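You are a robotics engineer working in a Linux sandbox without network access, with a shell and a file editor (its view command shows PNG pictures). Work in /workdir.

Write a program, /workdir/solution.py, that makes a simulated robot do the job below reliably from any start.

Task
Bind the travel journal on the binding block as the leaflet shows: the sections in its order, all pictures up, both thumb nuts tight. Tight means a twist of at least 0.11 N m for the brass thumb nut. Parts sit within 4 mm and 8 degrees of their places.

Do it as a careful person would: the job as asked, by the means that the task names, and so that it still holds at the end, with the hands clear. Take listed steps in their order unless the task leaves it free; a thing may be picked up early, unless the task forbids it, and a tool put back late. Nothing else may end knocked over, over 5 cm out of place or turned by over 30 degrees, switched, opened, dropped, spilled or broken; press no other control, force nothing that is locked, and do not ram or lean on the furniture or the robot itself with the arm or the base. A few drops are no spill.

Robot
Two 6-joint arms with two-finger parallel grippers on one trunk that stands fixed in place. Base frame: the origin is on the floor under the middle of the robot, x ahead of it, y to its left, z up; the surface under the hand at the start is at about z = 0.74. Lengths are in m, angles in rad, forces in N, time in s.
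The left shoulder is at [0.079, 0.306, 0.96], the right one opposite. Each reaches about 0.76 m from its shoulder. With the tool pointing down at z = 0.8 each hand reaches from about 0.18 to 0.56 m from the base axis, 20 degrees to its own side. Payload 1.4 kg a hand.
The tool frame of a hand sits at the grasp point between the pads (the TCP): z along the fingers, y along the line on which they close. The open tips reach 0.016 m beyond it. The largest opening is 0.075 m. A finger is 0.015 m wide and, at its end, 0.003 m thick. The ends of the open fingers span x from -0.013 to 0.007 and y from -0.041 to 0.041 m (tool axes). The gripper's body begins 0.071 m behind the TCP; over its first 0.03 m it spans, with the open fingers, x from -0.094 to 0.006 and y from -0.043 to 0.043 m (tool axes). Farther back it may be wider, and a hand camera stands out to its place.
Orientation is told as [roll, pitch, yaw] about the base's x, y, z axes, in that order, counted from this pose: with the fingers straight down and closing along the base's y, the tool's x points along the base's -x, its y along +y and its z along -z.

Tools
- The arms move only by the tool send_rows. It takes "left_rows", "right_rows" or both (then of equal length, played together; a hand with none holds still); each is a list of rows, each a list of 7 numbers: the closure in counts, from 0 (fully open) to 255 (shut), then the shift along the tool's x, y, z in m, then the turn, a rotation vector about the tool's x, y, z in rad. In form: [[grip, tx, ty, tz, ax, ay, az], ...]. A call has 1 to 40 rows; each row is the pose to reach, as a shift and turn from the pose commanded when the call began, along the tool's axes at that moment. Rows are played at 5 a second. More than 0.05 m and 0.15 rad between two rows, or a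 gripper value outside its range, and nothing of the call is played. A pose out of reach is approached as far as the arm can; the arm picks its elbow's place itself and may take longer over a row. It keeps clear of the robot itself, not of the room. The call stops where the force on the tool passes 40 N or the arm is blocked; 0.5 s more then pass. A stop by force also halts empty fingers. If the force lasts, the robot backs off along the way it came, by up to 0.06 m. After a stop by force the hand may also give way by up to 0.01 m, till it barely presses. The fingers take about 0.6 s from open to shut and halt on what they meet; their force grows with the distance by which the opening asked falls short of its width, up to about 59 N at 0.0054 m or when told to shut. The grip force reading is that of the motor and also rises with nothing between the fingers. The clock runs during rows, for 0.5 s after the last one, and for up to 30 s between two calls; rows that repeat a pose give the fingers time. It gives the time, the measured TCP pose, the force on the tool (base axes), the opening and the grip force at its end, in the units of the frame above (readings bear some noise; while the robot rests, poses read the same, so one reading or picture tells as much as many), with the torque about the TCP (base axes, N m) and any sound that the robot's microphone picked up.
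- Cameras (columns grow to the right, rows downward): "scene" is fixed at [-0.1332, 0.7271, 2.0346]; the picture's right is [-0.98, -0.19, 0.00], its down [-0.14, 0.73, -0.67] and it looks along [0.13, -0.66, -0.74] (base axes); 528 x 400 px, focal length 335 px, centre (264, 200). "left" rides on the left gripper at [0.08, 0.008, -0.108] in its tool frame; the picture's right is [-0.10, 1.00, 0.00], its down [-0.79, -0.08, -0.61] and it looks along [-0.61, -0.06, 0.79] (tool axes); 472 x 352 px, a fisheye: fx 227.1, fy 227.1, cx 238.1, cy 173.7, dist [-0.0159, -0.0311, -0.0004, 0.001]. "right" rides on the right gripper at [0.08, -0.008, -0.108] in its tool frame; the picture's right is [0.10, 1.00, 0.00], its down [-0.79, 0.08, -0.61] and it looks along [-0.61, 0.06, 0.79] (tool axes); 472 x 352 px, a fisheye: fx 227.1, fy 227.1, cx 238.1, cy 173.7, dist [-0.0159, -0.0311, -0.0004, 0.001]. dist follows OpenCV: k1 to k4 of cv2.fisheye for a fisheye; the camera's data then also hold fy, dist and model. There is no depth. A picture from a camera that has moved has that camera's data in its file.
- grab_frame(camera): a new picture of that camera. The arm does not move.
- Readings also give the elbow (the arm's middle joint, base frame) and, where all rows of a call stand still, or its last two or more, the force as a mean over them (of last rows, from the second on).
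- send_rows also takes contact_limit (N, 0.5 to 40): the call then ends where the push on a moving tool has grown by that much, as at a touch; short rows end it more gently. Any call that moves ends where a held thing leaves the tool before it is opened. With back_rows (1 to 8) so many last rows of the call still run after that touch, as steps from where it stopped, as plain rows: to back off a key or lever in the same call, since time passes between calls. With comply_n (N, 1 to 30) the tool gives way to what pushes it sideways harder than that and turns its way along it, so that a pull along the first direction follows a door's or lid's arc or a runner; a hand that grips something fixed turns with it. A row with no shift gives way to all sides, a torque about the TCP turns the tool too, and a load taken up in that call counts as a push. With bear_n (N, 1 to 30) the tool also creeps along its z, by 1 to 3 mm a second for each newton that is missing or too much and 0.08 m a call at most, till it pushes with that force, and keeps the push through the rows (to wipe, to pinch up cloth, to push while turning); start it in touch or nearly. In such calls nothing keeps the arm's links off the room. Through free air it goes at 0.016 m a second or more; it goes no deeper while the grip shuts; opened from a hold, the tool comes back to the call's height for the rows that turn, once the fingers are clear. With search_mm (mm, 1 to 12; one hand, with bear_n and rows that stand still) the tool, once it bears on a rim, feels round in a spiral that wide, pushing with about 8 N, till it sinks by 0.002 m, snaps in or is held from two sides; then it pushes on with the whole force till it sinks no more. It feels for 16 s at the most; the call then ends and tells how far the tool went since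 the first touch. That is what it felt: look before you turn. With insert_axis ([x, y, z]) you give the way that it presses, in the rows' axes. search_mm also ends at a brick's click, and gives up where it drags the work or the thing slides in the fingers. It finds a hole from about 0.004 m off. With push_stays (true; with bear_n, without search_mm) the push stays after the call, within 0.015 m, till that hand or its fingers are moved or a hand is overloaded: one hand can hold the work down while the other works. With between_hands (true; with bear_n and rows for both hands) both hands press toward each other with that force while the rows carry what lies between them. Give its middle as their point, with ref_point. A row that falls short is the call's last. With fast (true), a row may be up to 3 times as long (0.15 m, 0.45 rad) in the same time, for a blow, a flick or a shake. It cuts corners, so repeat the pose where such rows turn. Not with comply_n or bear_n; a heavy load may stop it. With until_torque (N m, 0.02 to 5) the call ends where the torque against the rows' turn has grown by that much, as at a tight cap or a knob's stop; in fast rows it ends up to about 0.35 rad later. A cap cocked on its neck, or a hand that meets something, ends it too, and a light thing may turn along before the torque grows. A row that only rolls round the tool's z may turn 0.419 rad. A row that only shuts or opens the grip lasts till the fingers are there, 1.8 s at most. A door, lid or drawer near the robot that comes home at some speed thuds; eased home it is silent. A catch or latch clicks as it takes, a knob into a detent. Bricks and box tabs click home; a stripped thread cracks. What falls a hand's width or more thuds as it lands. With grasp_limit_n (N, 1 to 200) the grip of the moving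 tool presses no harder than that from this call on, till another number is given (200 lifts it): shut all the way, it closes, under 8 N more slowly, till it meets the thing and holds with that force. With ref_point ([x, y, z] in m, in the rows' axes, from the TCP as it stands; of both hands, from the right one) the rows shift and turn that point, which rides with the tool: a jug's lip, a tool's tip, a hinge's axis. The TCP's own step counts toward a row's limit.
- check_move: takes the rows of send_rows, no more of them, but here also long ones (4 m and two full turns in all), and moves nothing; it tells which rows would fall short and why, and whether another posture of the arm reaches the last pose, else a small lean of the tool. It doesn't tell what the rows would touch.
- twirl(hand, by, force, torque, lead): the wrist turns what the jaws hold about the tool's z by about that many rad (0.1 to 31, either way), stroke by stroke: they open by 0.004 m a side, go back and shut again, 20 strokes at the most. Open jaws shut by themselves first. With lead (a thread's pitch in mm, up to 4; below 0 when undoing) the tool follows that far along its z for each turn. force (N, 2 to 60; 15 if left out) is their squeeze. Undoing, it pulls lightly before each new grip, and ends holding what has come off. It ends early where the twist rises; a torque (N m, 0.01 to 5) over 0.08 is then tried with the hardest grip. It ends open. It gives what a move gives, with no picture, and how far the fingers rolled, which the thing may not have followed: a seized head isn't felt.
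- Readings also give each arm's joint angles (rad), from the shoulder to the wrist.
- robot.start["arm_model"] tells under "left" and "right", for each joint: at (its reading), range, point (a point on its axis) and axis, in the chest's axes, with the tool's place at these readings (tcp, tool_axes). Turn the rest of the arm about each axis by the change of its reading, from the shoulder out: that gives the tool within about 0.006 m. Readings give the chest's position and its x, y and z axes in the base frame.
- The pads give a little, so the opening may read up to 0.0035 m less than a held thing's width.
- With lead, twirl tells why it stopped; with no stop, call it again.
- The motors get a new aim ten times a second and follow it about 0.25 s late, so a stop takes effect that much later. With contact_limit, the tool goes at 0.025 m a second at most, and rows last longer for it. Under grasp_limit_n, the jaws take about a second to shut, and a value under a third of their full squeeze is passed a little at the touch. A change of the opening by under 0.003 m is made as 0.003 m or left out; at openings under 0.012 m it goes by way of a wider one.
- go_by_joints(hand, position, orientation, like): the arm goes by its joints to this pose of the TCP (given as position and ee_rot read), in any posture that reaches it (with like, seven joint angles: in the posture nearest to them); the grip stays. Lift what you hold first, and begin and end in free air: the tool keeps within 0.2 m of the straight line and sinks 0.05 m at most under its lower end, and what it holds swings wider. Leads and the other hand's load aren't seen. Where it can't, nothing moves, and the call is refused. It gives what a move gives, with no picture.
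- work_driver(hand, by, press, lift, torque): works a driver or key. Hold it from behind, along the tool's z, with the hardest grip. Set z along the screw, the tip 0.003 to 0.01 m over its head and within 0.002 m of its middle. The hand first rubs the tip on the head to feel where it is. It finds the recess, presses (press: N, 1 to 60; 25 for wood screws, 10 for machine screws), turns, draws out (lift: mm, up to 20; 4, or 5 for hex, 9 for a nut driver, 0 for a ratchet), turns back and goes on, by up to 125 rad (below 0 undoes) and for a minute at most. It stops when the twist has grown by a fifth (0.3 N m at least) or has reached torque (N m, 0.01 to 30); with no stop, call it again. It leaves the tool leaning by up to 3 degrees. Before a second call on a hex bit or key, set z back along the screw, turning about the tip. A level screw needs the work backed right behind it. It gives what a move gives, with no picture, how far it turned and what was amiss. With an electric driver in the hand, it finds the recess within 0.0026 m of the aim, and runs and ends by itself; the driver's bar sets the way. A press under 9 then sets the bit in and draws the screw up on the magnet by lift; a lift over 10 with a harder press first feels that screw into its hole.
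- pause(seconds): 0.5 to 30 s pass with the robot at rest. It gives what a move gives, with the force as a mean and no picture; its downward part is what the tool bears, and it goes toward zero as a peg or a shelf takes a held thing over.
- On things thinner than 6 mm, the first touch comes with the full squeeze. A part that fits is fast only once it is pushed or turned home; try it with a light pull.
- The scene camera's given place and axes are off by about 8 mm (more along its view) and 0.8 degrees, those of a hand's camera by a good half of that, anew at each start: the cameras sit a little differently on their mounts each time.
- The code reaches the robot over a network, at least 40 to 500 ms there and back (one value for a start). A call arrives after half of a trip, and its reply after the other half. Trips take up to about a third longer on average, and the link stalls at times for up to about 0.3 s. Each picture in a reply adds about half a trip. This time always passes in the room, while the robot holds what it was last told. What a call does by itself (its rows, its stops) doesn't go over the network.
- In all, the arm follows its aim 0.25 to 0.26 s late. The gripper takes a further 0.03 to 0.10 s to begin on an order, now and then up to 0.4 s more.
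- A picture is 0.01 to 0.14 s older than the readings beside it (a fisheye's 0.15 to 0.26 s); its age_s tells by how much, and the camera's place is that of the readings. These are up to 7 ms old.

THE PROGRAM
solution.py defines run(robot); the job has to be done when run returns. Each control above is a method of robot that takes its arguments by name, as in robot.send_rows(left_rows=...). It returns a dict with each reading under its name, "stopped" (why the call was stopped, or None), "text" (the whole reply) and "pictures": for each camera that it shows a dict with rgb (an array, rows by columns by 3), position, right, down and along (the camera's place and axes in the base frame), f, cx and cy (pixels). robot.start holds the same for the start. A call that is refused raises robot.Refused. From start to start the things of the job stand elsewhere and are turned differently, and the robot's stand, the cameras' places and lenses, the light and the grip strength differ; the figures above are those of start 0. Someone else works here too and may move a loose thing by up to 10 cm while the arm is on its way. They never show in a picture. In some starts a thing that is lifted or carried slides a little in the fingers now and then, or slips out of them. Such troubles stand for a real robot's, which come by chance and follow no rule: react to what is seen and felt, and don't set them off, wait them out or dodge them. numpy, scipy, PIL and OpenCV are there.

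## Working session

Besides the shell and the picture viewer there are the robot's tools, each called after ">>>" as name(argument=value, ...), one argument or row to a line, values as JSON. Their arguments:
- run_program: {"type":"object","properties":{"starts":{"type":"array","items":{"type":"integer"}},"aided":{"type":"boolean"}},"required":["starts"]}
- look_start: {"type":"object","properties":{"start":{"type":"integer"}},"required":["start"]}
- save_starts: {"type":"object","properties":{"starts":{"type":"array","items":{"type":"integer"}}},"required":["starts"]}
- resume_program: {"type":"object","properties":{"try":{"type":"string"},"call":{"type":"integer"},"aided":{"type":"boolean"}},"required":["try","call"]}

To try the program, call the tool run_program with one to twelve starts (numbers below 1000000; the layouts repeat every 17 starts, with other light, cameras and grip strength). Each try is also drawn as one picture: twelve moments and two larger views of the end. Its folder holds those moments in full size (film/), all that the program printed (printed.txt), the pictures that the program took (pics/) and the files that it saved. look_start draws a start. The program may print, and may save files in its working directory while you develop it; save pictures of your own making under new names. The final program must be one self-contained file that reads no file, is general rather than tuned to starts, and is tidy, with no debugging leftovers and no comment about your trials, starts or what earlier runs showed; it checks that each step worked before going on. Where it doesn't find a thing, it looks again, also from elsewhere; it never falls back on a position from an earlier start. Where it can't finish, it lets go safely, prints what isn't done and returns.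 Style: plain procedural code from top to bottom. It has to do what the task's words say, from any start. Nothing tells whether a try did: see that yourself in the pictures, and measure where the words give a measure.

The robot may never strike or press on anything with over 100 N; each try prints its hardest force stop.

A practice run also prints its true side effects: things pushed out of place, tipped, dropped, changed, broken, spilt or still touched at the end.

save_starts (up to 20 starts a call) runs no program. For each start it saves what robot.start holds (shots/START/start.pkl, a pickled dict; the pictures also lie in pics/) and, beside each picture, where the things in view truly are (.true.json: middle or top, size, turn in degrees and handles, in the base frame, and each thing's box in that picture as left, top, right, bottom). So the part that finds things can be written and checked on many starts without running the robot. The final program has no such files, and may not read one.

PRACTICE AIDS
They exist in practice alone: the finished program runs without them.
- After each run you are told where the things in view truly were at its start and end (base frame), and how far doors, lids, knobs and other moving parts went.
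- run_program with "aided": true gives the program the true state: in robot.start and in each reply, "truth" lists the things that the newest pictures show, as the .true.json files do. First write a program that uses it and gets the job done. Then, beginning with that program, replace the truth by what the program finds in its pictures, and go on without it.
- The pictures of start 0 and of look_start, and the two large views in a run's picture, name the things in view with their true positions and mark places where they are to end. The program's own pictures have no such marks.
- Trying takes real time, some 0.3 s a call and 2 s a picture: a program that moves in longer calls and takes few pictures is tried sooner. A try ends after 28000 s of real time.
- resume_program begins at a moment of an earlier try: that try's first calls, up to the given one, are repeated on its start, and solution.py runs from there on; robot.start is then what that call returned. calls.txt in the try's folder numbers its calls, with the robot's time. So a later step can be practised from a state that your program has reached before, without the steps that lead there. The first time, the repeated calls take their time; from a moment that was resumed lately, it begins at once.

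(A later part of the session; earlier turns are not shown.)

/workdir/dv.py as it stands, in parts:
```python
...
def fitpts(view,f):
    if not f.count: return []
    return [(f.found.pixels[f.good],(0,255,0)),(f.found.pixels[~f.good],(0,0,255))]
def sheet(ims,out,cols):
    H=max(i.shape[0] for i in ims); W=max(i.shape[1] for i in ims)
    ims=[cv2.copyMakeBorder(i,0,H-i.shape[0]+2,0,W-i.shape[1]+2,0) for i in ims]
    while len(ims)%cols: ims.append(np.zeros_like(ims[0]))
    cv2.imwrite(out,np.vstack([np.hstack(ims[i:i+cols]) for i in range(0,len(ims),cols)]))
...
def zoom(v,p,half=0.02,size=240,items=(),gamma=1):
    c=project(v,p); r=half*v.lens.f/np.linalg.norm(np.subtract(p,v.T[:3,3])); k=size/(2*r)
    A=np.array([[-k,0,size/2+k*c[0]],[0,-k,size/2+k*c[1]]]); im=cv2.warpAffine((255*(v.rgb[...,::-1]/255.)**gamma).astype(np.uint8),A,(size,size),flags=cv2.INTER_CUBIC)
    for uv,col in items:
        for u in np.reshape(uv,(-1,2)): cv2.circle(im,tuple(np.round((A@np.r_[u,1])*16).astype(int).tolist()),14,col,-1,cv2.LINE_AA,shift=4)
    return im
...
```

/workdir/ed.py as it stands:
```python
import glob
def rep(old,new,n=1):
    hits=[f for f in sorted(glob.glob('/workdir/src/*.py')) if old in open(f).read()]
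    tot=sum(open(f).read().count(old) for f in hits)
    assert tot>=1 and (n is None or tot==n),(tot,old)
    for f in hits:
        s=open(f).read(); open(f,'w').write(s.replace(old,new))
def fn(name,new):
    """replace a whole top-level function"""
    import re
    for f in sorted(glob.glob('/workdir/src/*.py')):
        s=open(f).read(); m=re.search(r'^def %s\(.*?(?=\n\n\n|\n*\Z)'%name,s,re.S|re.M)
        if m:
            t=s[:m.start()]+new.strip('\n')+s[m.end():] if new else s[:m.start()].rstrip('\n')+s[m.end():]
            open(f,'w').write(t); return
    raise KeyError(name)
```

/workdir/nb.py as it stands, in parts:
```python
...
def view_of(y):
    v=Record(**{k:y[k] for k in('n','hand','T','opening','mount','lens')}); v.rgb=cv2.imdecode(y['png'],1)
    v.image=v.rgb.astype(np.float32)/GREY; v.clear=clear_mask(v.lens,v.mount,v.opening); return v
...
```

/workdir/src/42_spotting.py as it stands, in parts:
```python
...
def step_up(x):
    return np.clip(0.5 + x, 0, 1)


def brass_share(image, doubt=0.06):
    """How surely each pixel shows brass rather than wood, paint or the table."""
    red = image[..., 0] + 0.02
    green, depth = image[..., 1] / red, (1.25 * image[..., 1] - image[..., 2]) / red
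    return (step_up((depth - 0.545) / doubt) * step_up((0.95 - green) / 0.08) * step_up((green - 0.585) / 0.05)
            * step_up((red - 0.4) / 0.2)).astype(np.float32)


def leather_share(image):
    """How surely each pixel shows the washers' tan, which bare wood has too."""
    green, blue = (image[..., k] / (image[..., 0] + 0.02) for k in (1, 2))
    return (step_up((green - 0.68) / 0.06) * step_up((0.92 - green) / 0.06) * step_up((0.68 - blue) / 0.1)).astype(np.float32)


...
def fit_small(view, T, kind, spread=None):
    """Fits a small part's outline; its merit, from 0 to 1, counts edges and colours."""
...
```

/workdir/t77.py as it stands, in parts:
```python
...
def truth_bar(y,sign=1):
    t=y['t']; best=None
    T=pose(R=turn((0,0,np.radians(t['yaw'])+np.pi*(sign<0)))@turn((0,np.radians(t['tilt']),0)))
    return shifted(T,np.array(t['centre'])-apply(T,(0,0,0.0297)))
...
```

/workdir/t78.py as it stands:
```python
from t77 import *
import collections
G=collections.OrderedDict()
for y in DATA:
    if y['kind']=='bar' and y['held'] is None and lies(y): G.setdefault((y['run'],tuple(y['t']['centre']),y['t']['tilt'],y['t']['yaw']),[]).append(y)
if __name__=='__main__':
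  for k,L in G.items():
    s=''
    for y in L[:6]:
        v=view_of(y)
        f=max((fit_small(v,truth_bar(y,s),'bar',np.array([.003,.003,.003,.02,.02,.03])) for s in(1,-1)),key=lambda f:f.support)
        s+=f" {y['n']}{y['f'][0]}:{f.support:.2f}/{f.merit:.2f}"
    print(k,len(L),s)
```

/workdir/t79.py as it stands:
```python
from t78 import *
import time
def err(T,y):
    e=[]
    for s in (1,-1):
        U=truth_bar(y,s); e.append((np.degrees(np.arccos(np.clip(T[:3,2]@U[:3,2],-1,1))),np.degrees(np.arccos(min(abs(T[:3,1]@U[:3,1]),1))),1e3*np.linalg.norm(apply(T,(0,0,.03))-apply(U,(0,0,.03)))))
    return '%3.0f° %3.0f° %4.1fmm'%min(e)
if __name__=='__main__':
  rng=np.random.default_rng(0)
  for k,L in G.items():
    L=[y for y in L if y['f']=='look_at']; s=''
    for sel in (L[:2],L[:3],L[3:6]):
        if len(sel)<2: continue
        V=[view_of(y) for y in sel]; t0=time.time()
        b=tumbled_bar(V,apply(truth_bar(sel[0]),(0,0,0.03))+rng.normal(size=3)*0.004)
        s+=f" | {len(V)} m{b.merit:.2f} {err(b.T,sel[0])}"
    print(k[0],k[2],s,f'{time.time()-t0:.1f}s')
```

View /workdir/v/a.png

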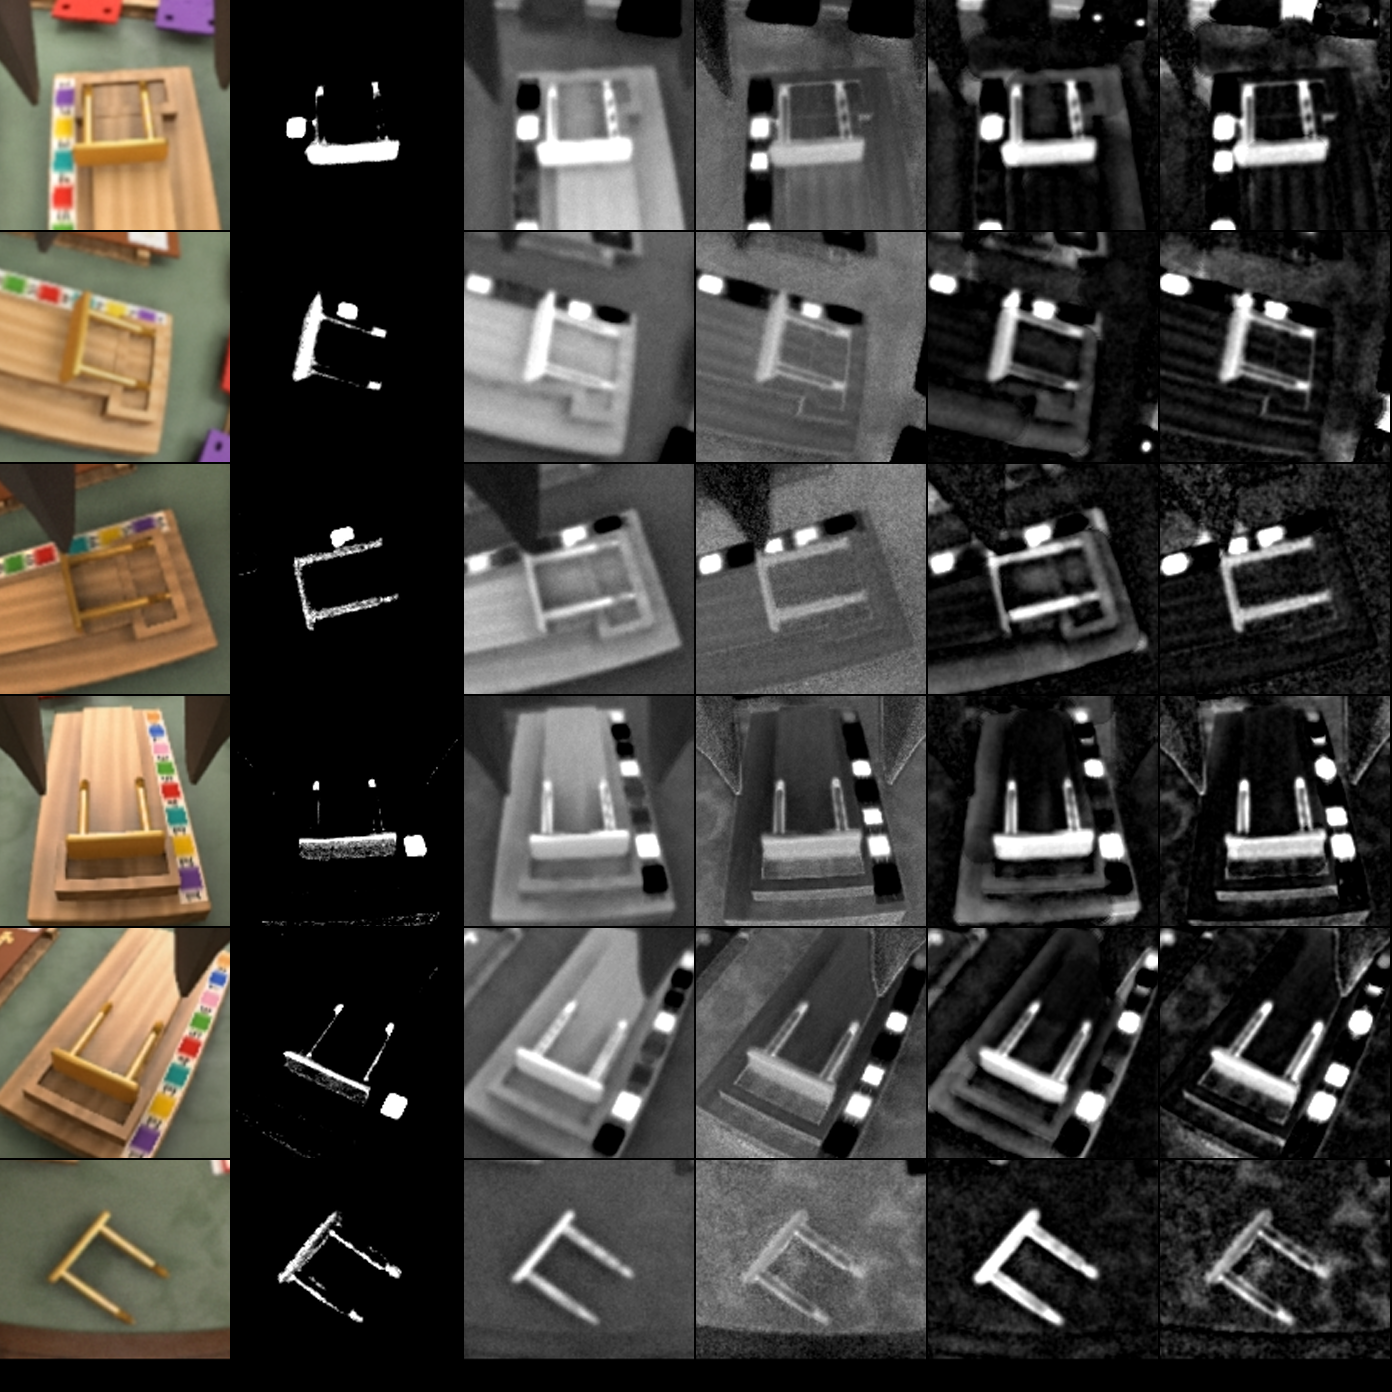

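```bash
cd /workdir && sed -n 1,215p src/20_camera.py; grep -n "def bar_outline" -A32 src/40_models.py; grep -n "def post_edges" -A12 src/40_models.py
```

```text
# ---------------------------------------------------------------- hand cameras

GREY = 110.0


def make_lens(picture):
    return Record(f=picture["f"], centre=np.array([picture["cx"], picture["cy"]]),
                  k=np.asarray(picture["dist"], float), size=picture["rgb"].shape[1::-1])


def balanced(image, gains):
    """The picture with each colour scaled; what is burnt out stays so."""
    return (image * gains ** (1 - (image * GREY / 255) ** 4)).astype(np.float32)


def distortion(lens, angle):
    a2 = angle * angle
    return 1 + a2 * (lens.k[0] + a2 * (lens.k[1] + a2 * (lens.k[2] + a2 * lens.k[3])))


def pixels_of(lens, points):
    """Pixels of points given in the camera's frame."""
    r = np.hypot(points[..., 0], points[..., 1]) + 1e-12
    angle = np.minimum(np.arctan2(r, points[..., 2]), 1.45)
    return points[..., :2] * (lens.f * angle * distortion(lens, angle) / r)[..., None] + lens.centre


def rays_of(lens, pixels):
    """Unit rays, in the camera's frame, through pixels."""
    x = (np.asarray(pixels, float) - lens.centre) / lens.f
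    r = np.linalg.norm(x, axis=-1) + 1e-12
    angle = r.copy()
    for _ in range(10):
        angle = np.minimum(r / distortion(lens, angle), 1.45)
    return np.concatenate([x * (np.sin(angle) / r)[..., None], np.cos(angle)[..., None]], -1)


def project(view, points):
    return pixels_of(view.lens, (np.asarray(points, float) - view.T[:3, 3]) @ view.T[:3, :3])


def on_plane(view, pixels, z):
    """Where the rays through pixels meet the level plane at height z."""
    rays = rays_of(view.lens, pixels) @ view.T[:3, :3].T
    return view.T[:3, 3] + rays * ((z - view.T[2, 3]) / np.minimum(rays[..., 2], -1e-3))[..., None]


def sample(image, pixels):
    """Interpolated image values; the result has the pixels' shape."""
    flat = np.asarray(pixels, np.float32).reshape(-1, 2)
    count = len(flat)
    padded = np.zeros((-(-max(count, 1) // 1024) * 1024, 2), np.float32)
    padded[:count] = flat
    values = cv2.remap(image, padded.reshape(-1, 1024, 2), None, cv2.INTER_LINEAR)
    return values.reshape((-1,) + image.shape[2:])[:count].reshape(np.shape(pixels)[:-1] + image.shape[2:])


# One finger's outline as its camera sees it, in tool axes from the pad's face: back, tip, inner edge.
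FINGER_OUTLINE = 1e-3 * np.array([(6.3, 17.6, -37.9), (5.75, 7.4, -12.4), (5.4, 2.55, 15.9), (4.55, 0.3, 16.0),
                                  (-5.8, 0.3, 16.65), (-17.9, 0.1, 2.0), (-51.3, 2.3, -35.2)])
FINGER_ROOT = 1e-3 * np.array([(-70, 3, -58), (6, 0, -66), (6, 27, -64), (6, 24, -50)])
TIP_DEPTH = 0.016
GRIPPER_FRONT = 1e-3 * np.array([(6, y, -60) for y in np.linspace(-64, 64, 9)])


def clear_mask(lens, mount, opening):
    """Pixels that show the room: inside the lens's circle and not hidden by the gripper."""
    width, height = lens.size
    columns, rows = np.meshgrid(np.arange(width), np.arange(height))
    inside = np.hypot(columns - lens.centre[0], rows - lens.centre[1]) < 0.98 * width / 2
    inside &= (rows > 1) & (columns > 1) & (columns < width - 2)
    hidden = np.zeros((height, width), np.uint8)
    to_camera = inverse(mount)
    for sign in (1, -1):
        corners = (np.vstack([FINGER_OUTLINE, FINGER_ROOT]) + (0, opening / 2, 0)) * (1, sign, 1)
        ring = np.vstack([np.linspace(a, b, 5) for a, b in zip(corners, np.roll(corners, -1, 0))])
        cv2.fillPoly(hidden, [np.round(pixels_of(lens, apply(to_camera, ring))).astype(np.int32)], 1)
    front = pixels_of(lens, apply(to_camera, GRIPPER_FRONT))
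    body = np.vstack([front, (front[-1, 0], height), (front[0, 0], height)])
    cv2.fillPoly(hidden, [np.round(body).astype(np.int32)], 1)
    hidden = cv2.dilate(hidden, cv2.getStructuringElement(cv2.MORPH_ELLIPSE, (5, 5)))
    return (inside & (hidden == 0)).astype(np.float32)


def without(view, corners):
    """The view with what lies behind a convex body masked out."""
    corners = np.asarray(corners, float)
    between = np.vstack([corners * t + corners[:, None].reshape(-1, 1, 3) * (1 - t) for t in (0, 0.25, 0.5)])
    pixels = np.round(project(view, between.reshape(-1, 3))).astype(np.int32)
    hidden = np.zeros(view.clear.shape, np.uint8)
    cv2.fillConvexPoly(hidden, cv2.convexHull(pixels), 1)
    masked = Record(**vars(view))
    masked.clear = view.clear * (cv2.dilate(hidden, np.ones((5, 5), np.uint8)) == 0)
    return masked


# ---------------------------------------------------------------- fitting outlines to edges

def line_edge(a, b, outward, like, spacing=0.004, sigma=0.35):
    """Sample points of a straight edge; like() rates the colour expected on its inner side."""
    a, b = np.array(a, float), np.array(b, float)
    count = max(2, int(round(np.linalg.norm(b - a) / spacing)))
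    points = a + ((np.arange(count) + 0.5) / count)[:, None] * (b - a)
    return Record(points=points, tangents=np.tile(unit(b - a), (count, 1)),
                  outward=np.tile(unit(outward), (count, 1)), like=like, sigma=sigma)


def arc_edge(centre, radius, angles, sense, like, sigma=0.35):
    """Sample points of a circle about z; sense is 1 for a disc's rim and -1 for a hole's."""
    radial = np.stack([np.cos(angles), np.sin(angles), np.zeros(len(angles))], 1)
    return Record(points=np.array(centre, float) + radius * radial, tangents=np.cross(UP, radial),
                  outward=sense * radial, like=like, sigma=sigma)


def find_edges(view, T, edges, reach):
    """Searches across each modelled edge point for the picture's edge."""
    sizes = [len(e.points) for e in edges]
    local = np.vstack([e.points for e in edges])
    points = apply(T, local)
    at = project(view, points)
    along = unit(project(view, points + 1e-4 * np.vstack([e.tangents for e in edges]) @ T[:3, :3].T) - at)
    out = project(view, points + 1e-4 * np.vstack([e.outward for e in edges]) @ T[:3, :3].T) - at
    normal = along[:, ::-1] * (-1, 1)
    normal = normal * np.where((normal * out).sum(1) < 0, -1, 1)[:, None]
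    steps = np.arange(-np.ceil(reach) - 2.5, np.ceil(reach) + 2.6, 0.5)
    grid = at[:, None] + steps[None, :, None] * normal[:, None]
    profile = sum(sample(view.image, grid + k * along[:, None]) for k in (-0.8, 0, 0.8)) / 3
    strength = np.linalg.norm(profile[:, 4:] - profile[:, :-4], axis=2)[:, 2:-2]
    likeness = np.vstack([e.like(p) for e, p in zip(edges, np.split(profile, np.cumsum(sizes)[:-1]))])
    clear = sample(view.clear, grid) > 0.99
    offsets = steps[5:-5]
    before, peak, after = strength[:, :-2], strength[:, 1:-1], strength[:, 2:]
    inner, outer = likeness[:, 1:-9], likeness[:, 9:-1]
    score = np.sqrt(peak) * inner * (1.15 - np.minimum(outer / (inner + 1e-3), 1))
    score *= (peak >= before) & (peak > after) & (peak > 0.07) & clear[:, 3:-7] & clear[:, 7:-3]
    score *= (inner > 0.15) * np.exp(-0.5 * (offsets / (0.8 * reach)) ** 2)
    rows, best = np.arange(len(at)), score.argmax(1)
    a, b, c = before[rows, best], peak[rows, best], after[rows, best]
    shift = offsets[best] + 0.25 * (a - c) / np.minimum(a - 2 * b + c, -1e-6)
    middle = len(steps) // 2
    visible = clear[:, middle - 3:middle + 4].all(1)
    found = visible & (score[rows, best] > 0)
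    sigma = np.repeat([e.sigma for e in edges], sizes) * np.hypot(1, 0.2 / np.maximum(b, 1e-3))
    return Record(local=local[found], pixels=(at + shift[:, None] * normal)[found], normal=normal[found],
                  sigma=sigma[found], visible=int(visible.sum()), total=len(at),
                  edge=np.repeat(np.arange(len(edges)), sizes)[found])


def edge_errors(view, T, found):
    """Pixel errors of the found edge points, and how they change as the pose is nudged."""
    points = apply(T, found.local)
    at = project(view, points)
    slope = np.stack([((project(view, points + 1e-5 * e) - at) * found.normal).sum(1) / 1e-5 for e in np.eye(3)], 1)
    return ((found.pixels - at) * found.normal).sum(1), np.hstack([slope, np.cross(points - T[:3, 3], slope)])


def fit_outline(view, T, outline, spread, reaches=(6, 4, 2.5, 2)):
    """Moves a pose till the outline lies on the picture's edges.

    outline(eye) gives the edges for a camera at eye in the thing's frame; spread holds how far
    the pose may be off (six standard deviations, or their covariance).
    """
    spread = np.asarray(spread, float)
    prior = np.zeros((7, 7))
    prior[:6, :6] = np.diag(spread ** -2.0) if spread.ndim == 1 else np.linalg.inv(spread)
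    prior[6, 6] = 0.1 ** -2
    guess, swell = T, 0.0
    for reach in reaches:
        found = find_edges(view, T, outline(apply(inverse(T), view.T[:3, 3])), reach)
        if len(found.local) < 6:
            return Record(T=guess, support=0.0, seen=found.visible / found.total, count=0, info=np.zeros((6, 6)))
        for scale in (reach, 0.5 * reach, max(0.25 * reach, 0.6)):
            errors, slopes = edge_errors(view, T, found)
            errors, slopes = errors - swell, np.c_[slopes, np.ones(len(errors))]
            weights = 1 / ((1 + (errors / scale) ** 2) ** 2 * (found.sigma ** 2 + (0.2 * scale) ** 2))
            info = slopes.T @ (slopes * weights[:, None])
            step = np.linalg.solve(info + prior, slopes.T @ (weights * errors) - prior @ np.r_[difference(T, guess), swell])
            T, swell = nudged(T, step[:6]), swell + step[6]
    good = np.abs(edge_errors(view, T, found)[0] - swell) < 0.9
    info = info[:6, :6] - np.outer(info[:6, 6], info[6, :6]) / (info[6, 6] + prior[6, 6])
    return Record(T=T, support=good.sum() / max(found.visible, 1), seen=found.visible / found.total,
                  count=int(good.sum()), info=info, found=found, good=good)


def worth(fit):
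    return fit.count * fit.support ** 2


def fit_flat(view, T, outline, spread, reaches=(8, 5, 3, 2, 2)):
    """Fits a plate or the block. Their edges run side by side, so a fit that is not good is tried from nearby too."""
    fits = [fit_outline(view, T, outline, spread, reaches)]
    for u, v in ((0, 0), (4, 0), (-4, 0), (8, 0), (-8, 0), (0, 4), (0, -4)) if fits[0].support < 0.93 else ():
        fits.append(fit_outline(view, T @ pose((u / 1000, v / 1000, 0)), outline, spread, (12, 8, 5, 3, 2, 2)))
    return max(fits, key=lambda fit: worth(fit) * (1.15 if fit is fits[0] else 1))


def like_paint(colour, dimmest=0.6, brightest=1.55, spread=0.09, sheens=(0,)):
    """Rates colours by their nearness to a paint under dimmer or brighter light, which may burn it out."""
    gains = np.geomspace(dimmest, brightest, 2 + int(np.log(brightest / dimmest) / 0.12))
    shades = np.vstack([np.hypot(gains[:, None] * colour, sheen) for sheen in sheens])
    shades = (np.minimum(shades, 255) / GREY).astype(np.float32)
    sizes = (shades ** 2).sum(1)
    scales = (spread * np.sqrt(sizes) + 0.04) ** -2

    def rate(values):
        misses = ((values ** 2).sum(-1)[..., None] - 2 * values @ shades.T + sizes) * scales
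        return np.exp(-0.5 * misses.min(-1))
    return rate


def highest(level):
    """Rates the parts of each profile by a level, from its lowest to its highest."""
    low, high = level.min(-1, keepdims=True), level.max(-1, keepdims=True)
141:def bar_outline(eye):
142-    edges = [edge for edge in post_edges(eye, 0.012) if eye[2] > 0 or not behind_base(eye, edge.points.mean(0))]
143-    face, back = (BAR_THICKNESS, 0) if eye[2] > 0 else (0, BAR_THICKNESS)
144-    for edge in box_edges(-BAR_HALF[0], BAR_HALF[0], -BAR_HALF[1], BAR_HALF[1], face, 1, like_shiny, trim=0.0025):
145-        steep = (eye - edge.points[0]) @ edge.outward[0] / abs(eye[2])
146-        if steep > 0:
147-            edge.points[:, 2] = back if steep > 1.2 else 0.7 * face + 0.3 * back
148-            edge.sigma = 0.35 + min(steep, 0.6)
149-        edges.append(edge)
150-    return edges
151-
152-
153-def nut_outline(eye):
154-    end, shoulder = np.copysign([NUT_HEIGHT / 2, NUT_HEIGHT / 2 - 0.0005], eye[2])
155-    edges = rod_edges(np.zeros(3), NUT_RADIUS, -0.005, 0.005, eye, like_brass, 0.5)
156-    edges.append(arc_edge((0, 0, shoulder), NUT_RADIUS, arc_toward(-eye, 13, 1.35), 1, like_brass))
157-    edges.append(arc_edge((0, 0, -shoulder), NUT_RADIUS, arc_toward(eye, 9, 1.35), 1, like_brass, 0.7))
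158-    if abs(unit(eye)[2]) > 0.5:
159-        edges.append(arc_edge((0, 0, end), 0.0028, np.arange(10) * np.pi / 5, -1, like_brighter))
160-    return edges
161-
162-
163-def washer_outline(eye):
164-    face, steep = np.copysign(WASHER_HEIGHT / 2, eye[2]) * UP, abs(unit(eye)[2])
165-    hole = [arc_edge(face, 0.0034, arc_toward(-eye, 9, 1.9), -1, like_brighter)] if steep > 0.3 else []
166-    if steep > 0.45:
167-        return hole + [arc_edge(face, WASHER_RADIUS, arc_toward(-eye, 24, 3.01), 1, like_any)]
168-    return (hole + rod_edges(np.zeros(3), WASHER_RADIUS, -0.0015, 0.0015, eye, like_any)
169-            + [arc_edge(side * face, WASHER_RADIUS, arc_toward(-side * eye, 11, 1.2), 1, like_any) for side in (1, -1)])
170-
171-
172-def kind_of(name):
173-    return "plate" if name in PAINTS else name.split()[-1]
125:def post_edges(eye, lowest):
126-    edges = []
127-    for y in (POST_Y, -POST_Y):
128-        foot, tip = np.array([0, y, 0]), np.array([0, y, POST_TOP])
129-        across = unit(np.cross(UP, eye - tip))
130-        tip = tip + 0.7 * POST_FLAT * np.cross(UP, across) * np.sign(eye[2] - POST_TOP)
131-        edges += rod_edges(foot, POST_RADIUS, lowest, POST_TOP - 0.005, eye, like_brass)
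132-        edges.append(line_edge(tip - 0.0007 * across, tip + 0.0007 * across, np.cross(eye - tip, across), like_any))
133-    return edges
134-
135-
136-def behind_base(eye, point):
137-    crossing = point + (eye - point) * (point[2] - BAR_THICKNESS / 2) / (point[2] - eye[2])
```

```bash
cd /workdir && sed -n 215,245p src/20_camera.py; sed -n '/^def small_places/,/^$/p;/^def past_things/,/^$/p' src/*.py; sed -n '/^def survey(/,/^$/p' src/50_survey.py; grep -n "def loadviews" -A22 dv.py
```

```text
    low, high = level.min(-1, keepdims=True), level.max(-1, keepdims=True)
    return 0.05 + 0.95 * (level - low) / (high - low + 1e-3)


def like_any(values):
    return np.ones(values.shape[:-1], np.float32)


def like_darker(values):
    return highest(-values.sum(-1))


def like_brighter(values):
    return highest(values.sum(-1))


def brassiness(values):
    return values @ np.float32([0.8, 0.4, -1.2]) / (values.sum(-1) + 0.3) ** 0.75


def like_brass(values):
    return highest(brassiness(values))


def like_shiny(values):
    """Rates brass that may be burnt out by the light."""
    return highest(brassiness(values) + 2.5 * np.maximum(values[..., 1] - 1.8, 0))


def finger_edges(opening):
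    edges = []
def past_things(job, view, names):
    """The view without what these things hide; of a bar in its pocket only that shows which stands out of the stack."""
    for name in names:
        thing = job.things[name]
        covered = BLOCK_Z + stack_height(job) if name == "bar" and thing.on_block is not None else 0
        for box in boxes_of(name):
            corners = apply(thing.T, box_corners(*box))
            if corners[:, 2].max() > covered:
                view = without(view, np.maximum(corners, (-9, -9, covered)))
    return view

def small_places(job, views, kind, hidden):
    """Where the views show parts of this kind, apart from the hidden things."""
    views = [past_things(job, view, hidden) for view in views]
    return agreed_places([(view, fit) for view in views for fit in spot_small(view, kind)], kind)

def survey(job):
    """Calibrates the arms and finds the things."""
    for arm in job.arms.values():
        pin_command(job, arm)
    for arm in job.arms.values():
        learn_mount(job, arm)
    views = []
    for offset in ((0, 0, 0), (0.05, -0.04, 0.02), (-0.03, 0.05, -0.01)):
        views += survey_views(job, offset)
        if len(job.things) < 5:
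            calibrate_roughly(job, views)
        place_flat_things(job, views)
        missing = [name for name in FLAT_THINGS if name not in job.things]
        if not missing:
            break
    if missing:
        raise RuntimeError("not found: " + ", ".join(missing))
    job.rests = {name: levelled(job.things[name].T, REST_Z) for name in PAINTS}
    for view in views:
        note_bare_table(job, placed(view))
    for kind, names in (("bar", ["bar"]), ("nut", NUTS), ("washer", WASHERS)):
        for name, place in zip(names, small_places(job, views, kind, list(job.things))):
            job.things[name] = thing_at(place.T, sure=False)
    job.order = read_order(job, views + [look_at(job, job.things["block"].T[:3, 3], 0.08)])

101:def loadviews(d,recal=True):
102-    D=pickle.load(open(f'/workdir/runs/{d}/dev.pkl','rb')); job=pickle.load(open(f'/workdir/runs/{d}/ck_end.pkl','rb'))[1]; V=[]
103-    for x in D['views']:
104-        v=Record(**x); v.arm=job.arms[v.hand]; v.image=v.rgb.astype(np.float32)/GREY; v.clear=clear_mask(v.lens,v.arm.mount,v.opening)
105-        if recal: placed(v)
106-        V.append(v)
107-    return job,V,D['log']
108-def mm(T): return np.round(np.r_[T[:3,3]*1000,np.degrees(yaw_of(T))],1)
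109-def show(V,out='v/a.png',cols=3,sc=1.2):
110-    ims=[]
111-    for v in V:
112-        im=cv2.resize(np.ascontiguousarray(v.rgb[::-1,::-1,::-1]),None,fx=sc,fy=sc,interpolation=cv2.INTER_CUBIC)
113-        cv2.putText(im,f'{v.n} {v.hand[0]} {v.tag}',(3,14),0,0.45,(0,255,255),1); ims.append(im)
114-    sheet(ims,out,cols)
115-def all_truth(job):
116-    out=[]
117-    for T in [job.robot.start.get('truth')]+[v['truth'] for v in job.robot.views]:
118-        for t in T or []:
119-            if 'centre' in t and not any(o['name']==t['name'] and np.linalg.norm(np.subtract(o['centre'],t['centre']))<0.004 for o in out): out.append(t)
120-    return out
121-def report(job):
122-    T=truth_poses(all_truth(job))
123-    print('errors',job.errors[:15]*1e3,job.errors[15:]*1e3,len(job.sightings))
```

```bash
cd /workdir && cp -r src src_bak_040 && cat > e47.py <<'E'
from ed import *
rep('''def leather_share(image):''','''def gilded(view):
    """The view as plain brass on grey. What is yellower than its surroundings counts too, near brass: a bar's highlights and dark faces."""
    image, round_about = view.image, np.ones((25, 25), np.uint8)
    red, brass = image[..., 0] + 0.1, cv2.blur(brass_share(image), (3, 3))
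    ridge = cv2.morphologyEx(cv2.blur(image[..., 1] - image[..., 2], (2, 2)), cv2.MORPH_TOPHAT, round_about) / red
    warm = step_up((0.93 - image[..., 1] / red) / 0.08) * step_up((image[..., 1] / red - 0.53) / 0.05)
    share = step_up((ridge - 0.095) / 0.1) * warm * cv2.dilate(step_up(4 * brass - 2), round_about, iterations=2)
    return Record(**{**vars(view), "image": (0.7 + share[..., None] * (0.9, 0.55, -0.25)).astype(np.float32)})


def leather_share(image):''')
E
python e47.py && cat > t82.py <<'E'
from t79 import *
ims=[]
for run,n in (('039_start96',138),('039_start96',144),('039_start96',147),('039_start100',83),('039_start100',88),('034_start3',60),('034_start11',135),('034_start11',141),('034_start0',93),('034_start4',81),('034_start4',142),('038_start72',45)):
    y=[y for y in DATA if y['run']==run and y['n']==n][0]; v=view_of(y); w=gilded(v); w.rgb=np.clip(w.image*GREY,0,255).astype(np.uint8)
    f,g=(max((fit_small(u,truth_bar(y,s),'bar',np.array([.003,.003,.003,.02,.02,.03])) for s in(1,-1)),key=lambda f:f.merit) for u in (v,w))
    print(run,n,f'{f.support:.2f}/{f.merit:.2f} {g.support:.2f}/{g.merit:.2f}',err(f.T,y),err(g.T,y))
    ims+=[zoom(v,np.array(y['t']['centre']),0.06,230,[]),zoom(w,np.array(y['t']['centre']),0.06,230,fitpts(w,g))]
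sheet(ims,'v/a.png',6)
E
python t82.py
```

```text
039_start96 138 0.63/0.42 0.79/0.79   3°   0°  3.0mm   0°   1°  1.6mm
039_start96 144 0.46/0.33 0.81/0.71   1°   0°  4.4mm   1°   1°  6.5mm
039_start96 147 0.67/0.40 0.66/0.66   1°   1°  5.3mm   1°   2°  3.7mm
039_start100 83 0.58/0.21 0.82/0.82   3°   1°  0.9mm   1°   1°  2.9mm
039_start100 88 0.67/0.26 0.88/0.80   2°   2°  3.4mm   1°   1°  2.2mm
034_start3 60 0.96/0.19 0.61/0.61   0°   1°  2.3mm   1°   0°  3.3mm
034_start11 135 0.30/0.13 0.17/0.09   2°   2°  9.1mm   1°   2°  4.1mm
034_start11 141 0.27/0.13 0.17/0.09   7°   7°  0.3mm   3°   3°  2.5mm
034_start0 93 0.61/0.41 0.47/0.33   3°   3°  3.7mm   2°   2°  3.3mm
034_start4 81 0.70/0.33 0.77/0.77   1°   1°  3.5mm   1°   1°  4.5mm
034_start4 142 0.54/0.54 0.62/0.62   1°   1°  1.6mm   1°   1°  4.1mm
038_start72 45 0.40/0.26 0.40/0.15   0°   0°  2.8mm   0°   0°  3.1mm
```

View /workdir/v/a.png

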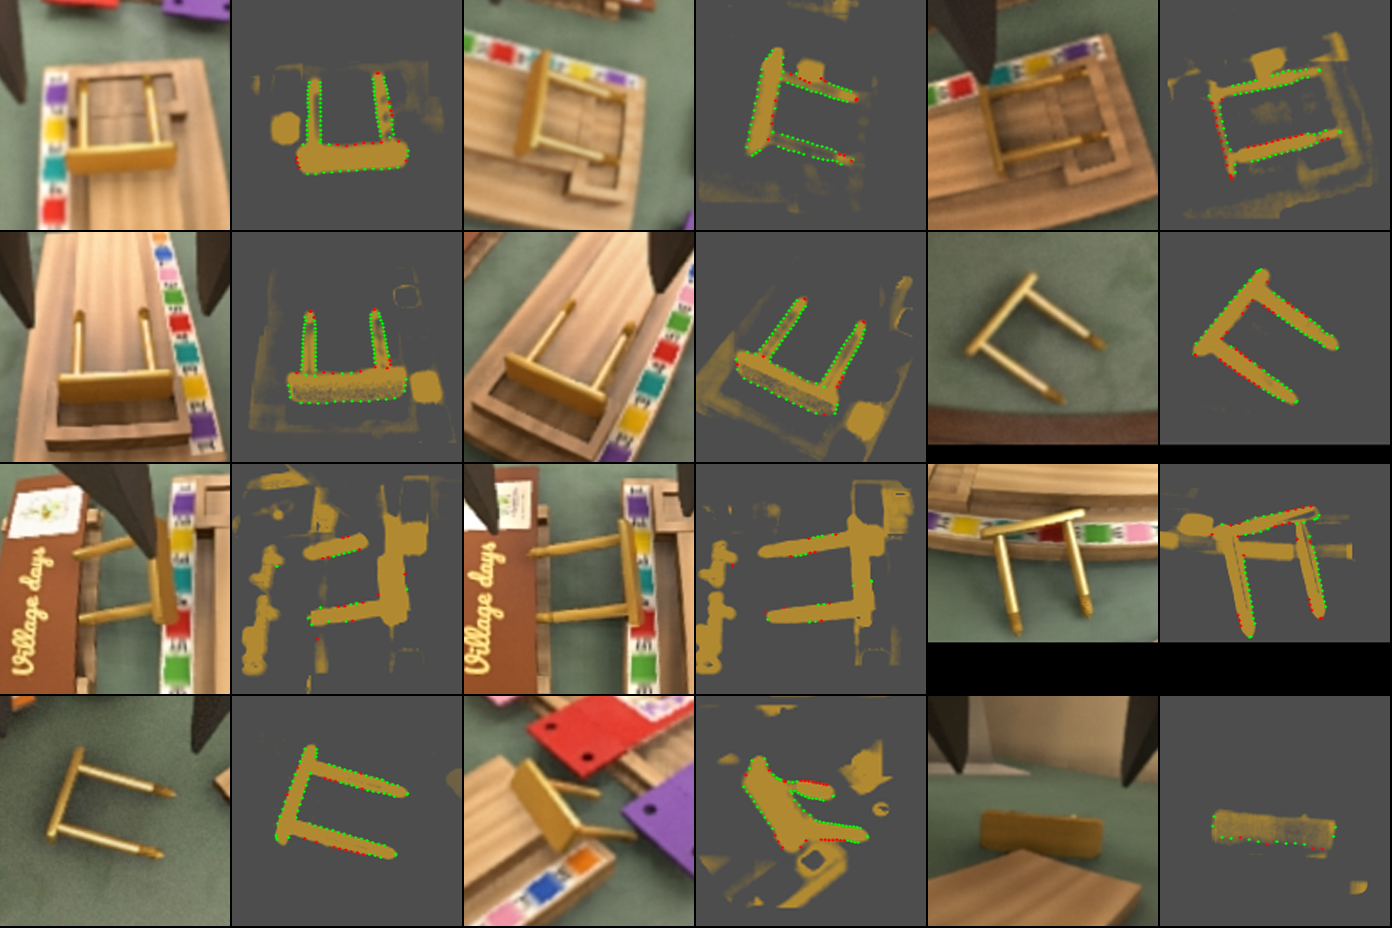

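```bash
cd /workdir && cat > e48.py <<'E'
from ed import *
fn('gilded','''def gilded(view):
    """The view as plain brass on grey. What is yellower than its surroundings counts too, near brass: a bar's highlights and dark faces."""
    image, round_about = cv2.GaussianBlur(view.image, (0, 0), 0.6), np.ones((25, 25), np.uint8)
    red, brass = cv2.blur(image[..., 0], (7, 7)) + 0.1, cv2.blur(brass_share(image), (3, 3))
    ridge = cv2.morphologyEx(image[..., 1] - image[..., 2], cv2.MORPH_TOPHAT, round_about)
    level = np.maximum(0.095 * red, 0.45 * cv2.dilate(ridge, np.ones((7, 7), np.uint8)))
    green = image[..., 1] / (image[..., 0] + 0.02)
    share = step_up(ridge / level - 1) * step_up((1 - green) / 0.08) * step_up((green - 0.56) / 0.05)
    share *= cv2.dilate(step_up(4 * brass - 2), round_about, iterations=2)
    return Record(**{**vars(view), "image": (0.7 + share[..., None] * (0.9, 0.55, -0.25)).astype(np.float32)})
''')
E
python e48.py && python t82.py
```

```text
039_start96 138 0.63/0.42 0.74/0.74   3°   0°  3.0mm   1°   0°  1.2mm
039_start96 144 0.46/0.33 0.83/0.73   1°   0°  4.4mm   1°   1°  5.7mm
039_start96 147 0.67/0.40 0.86/0.86   1°   1°  5.3mm   1°   2°  2.0mm
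039_start100 83 0.58/0.21 0.82/0.82   3°   1°  0.9mm   1°   0°  2.7mm
039_start100 88 0.67/0.26 0.88/0.88   2°   2°  3.4mm   1°   2°  0.6mm
034_start3 60 0.96/0.19 0.94/0.94   0°   1°  2.3mm   0°   0°  1.2mm
034_start11 135 0.30/0.13 0.14/0.06   2°   2°  9.1mm   0°   0°  2.5mm
034_start11 141 0.27/0.13 0.18/0.04   7°   7°  0.3mm   6°   6°  2.3mm
034_start0 93 0.61/0.41 0.70/0.53   3°   3°  3.7mm   2°   2°  3.4mm
034_start4 81 0.70/0.33 0.82/0.82   1°   1°  3.5mm   1°   1°  4.8mm
034_start4 142 0.54/0.54 0.89/0.89   1°   1°  1.6mm   2°   2°  6.4mm
038_start72 45 0.40/0.26 0.47/0.16   0°   0°  2.8mm   0°   0°  2.3mm
```

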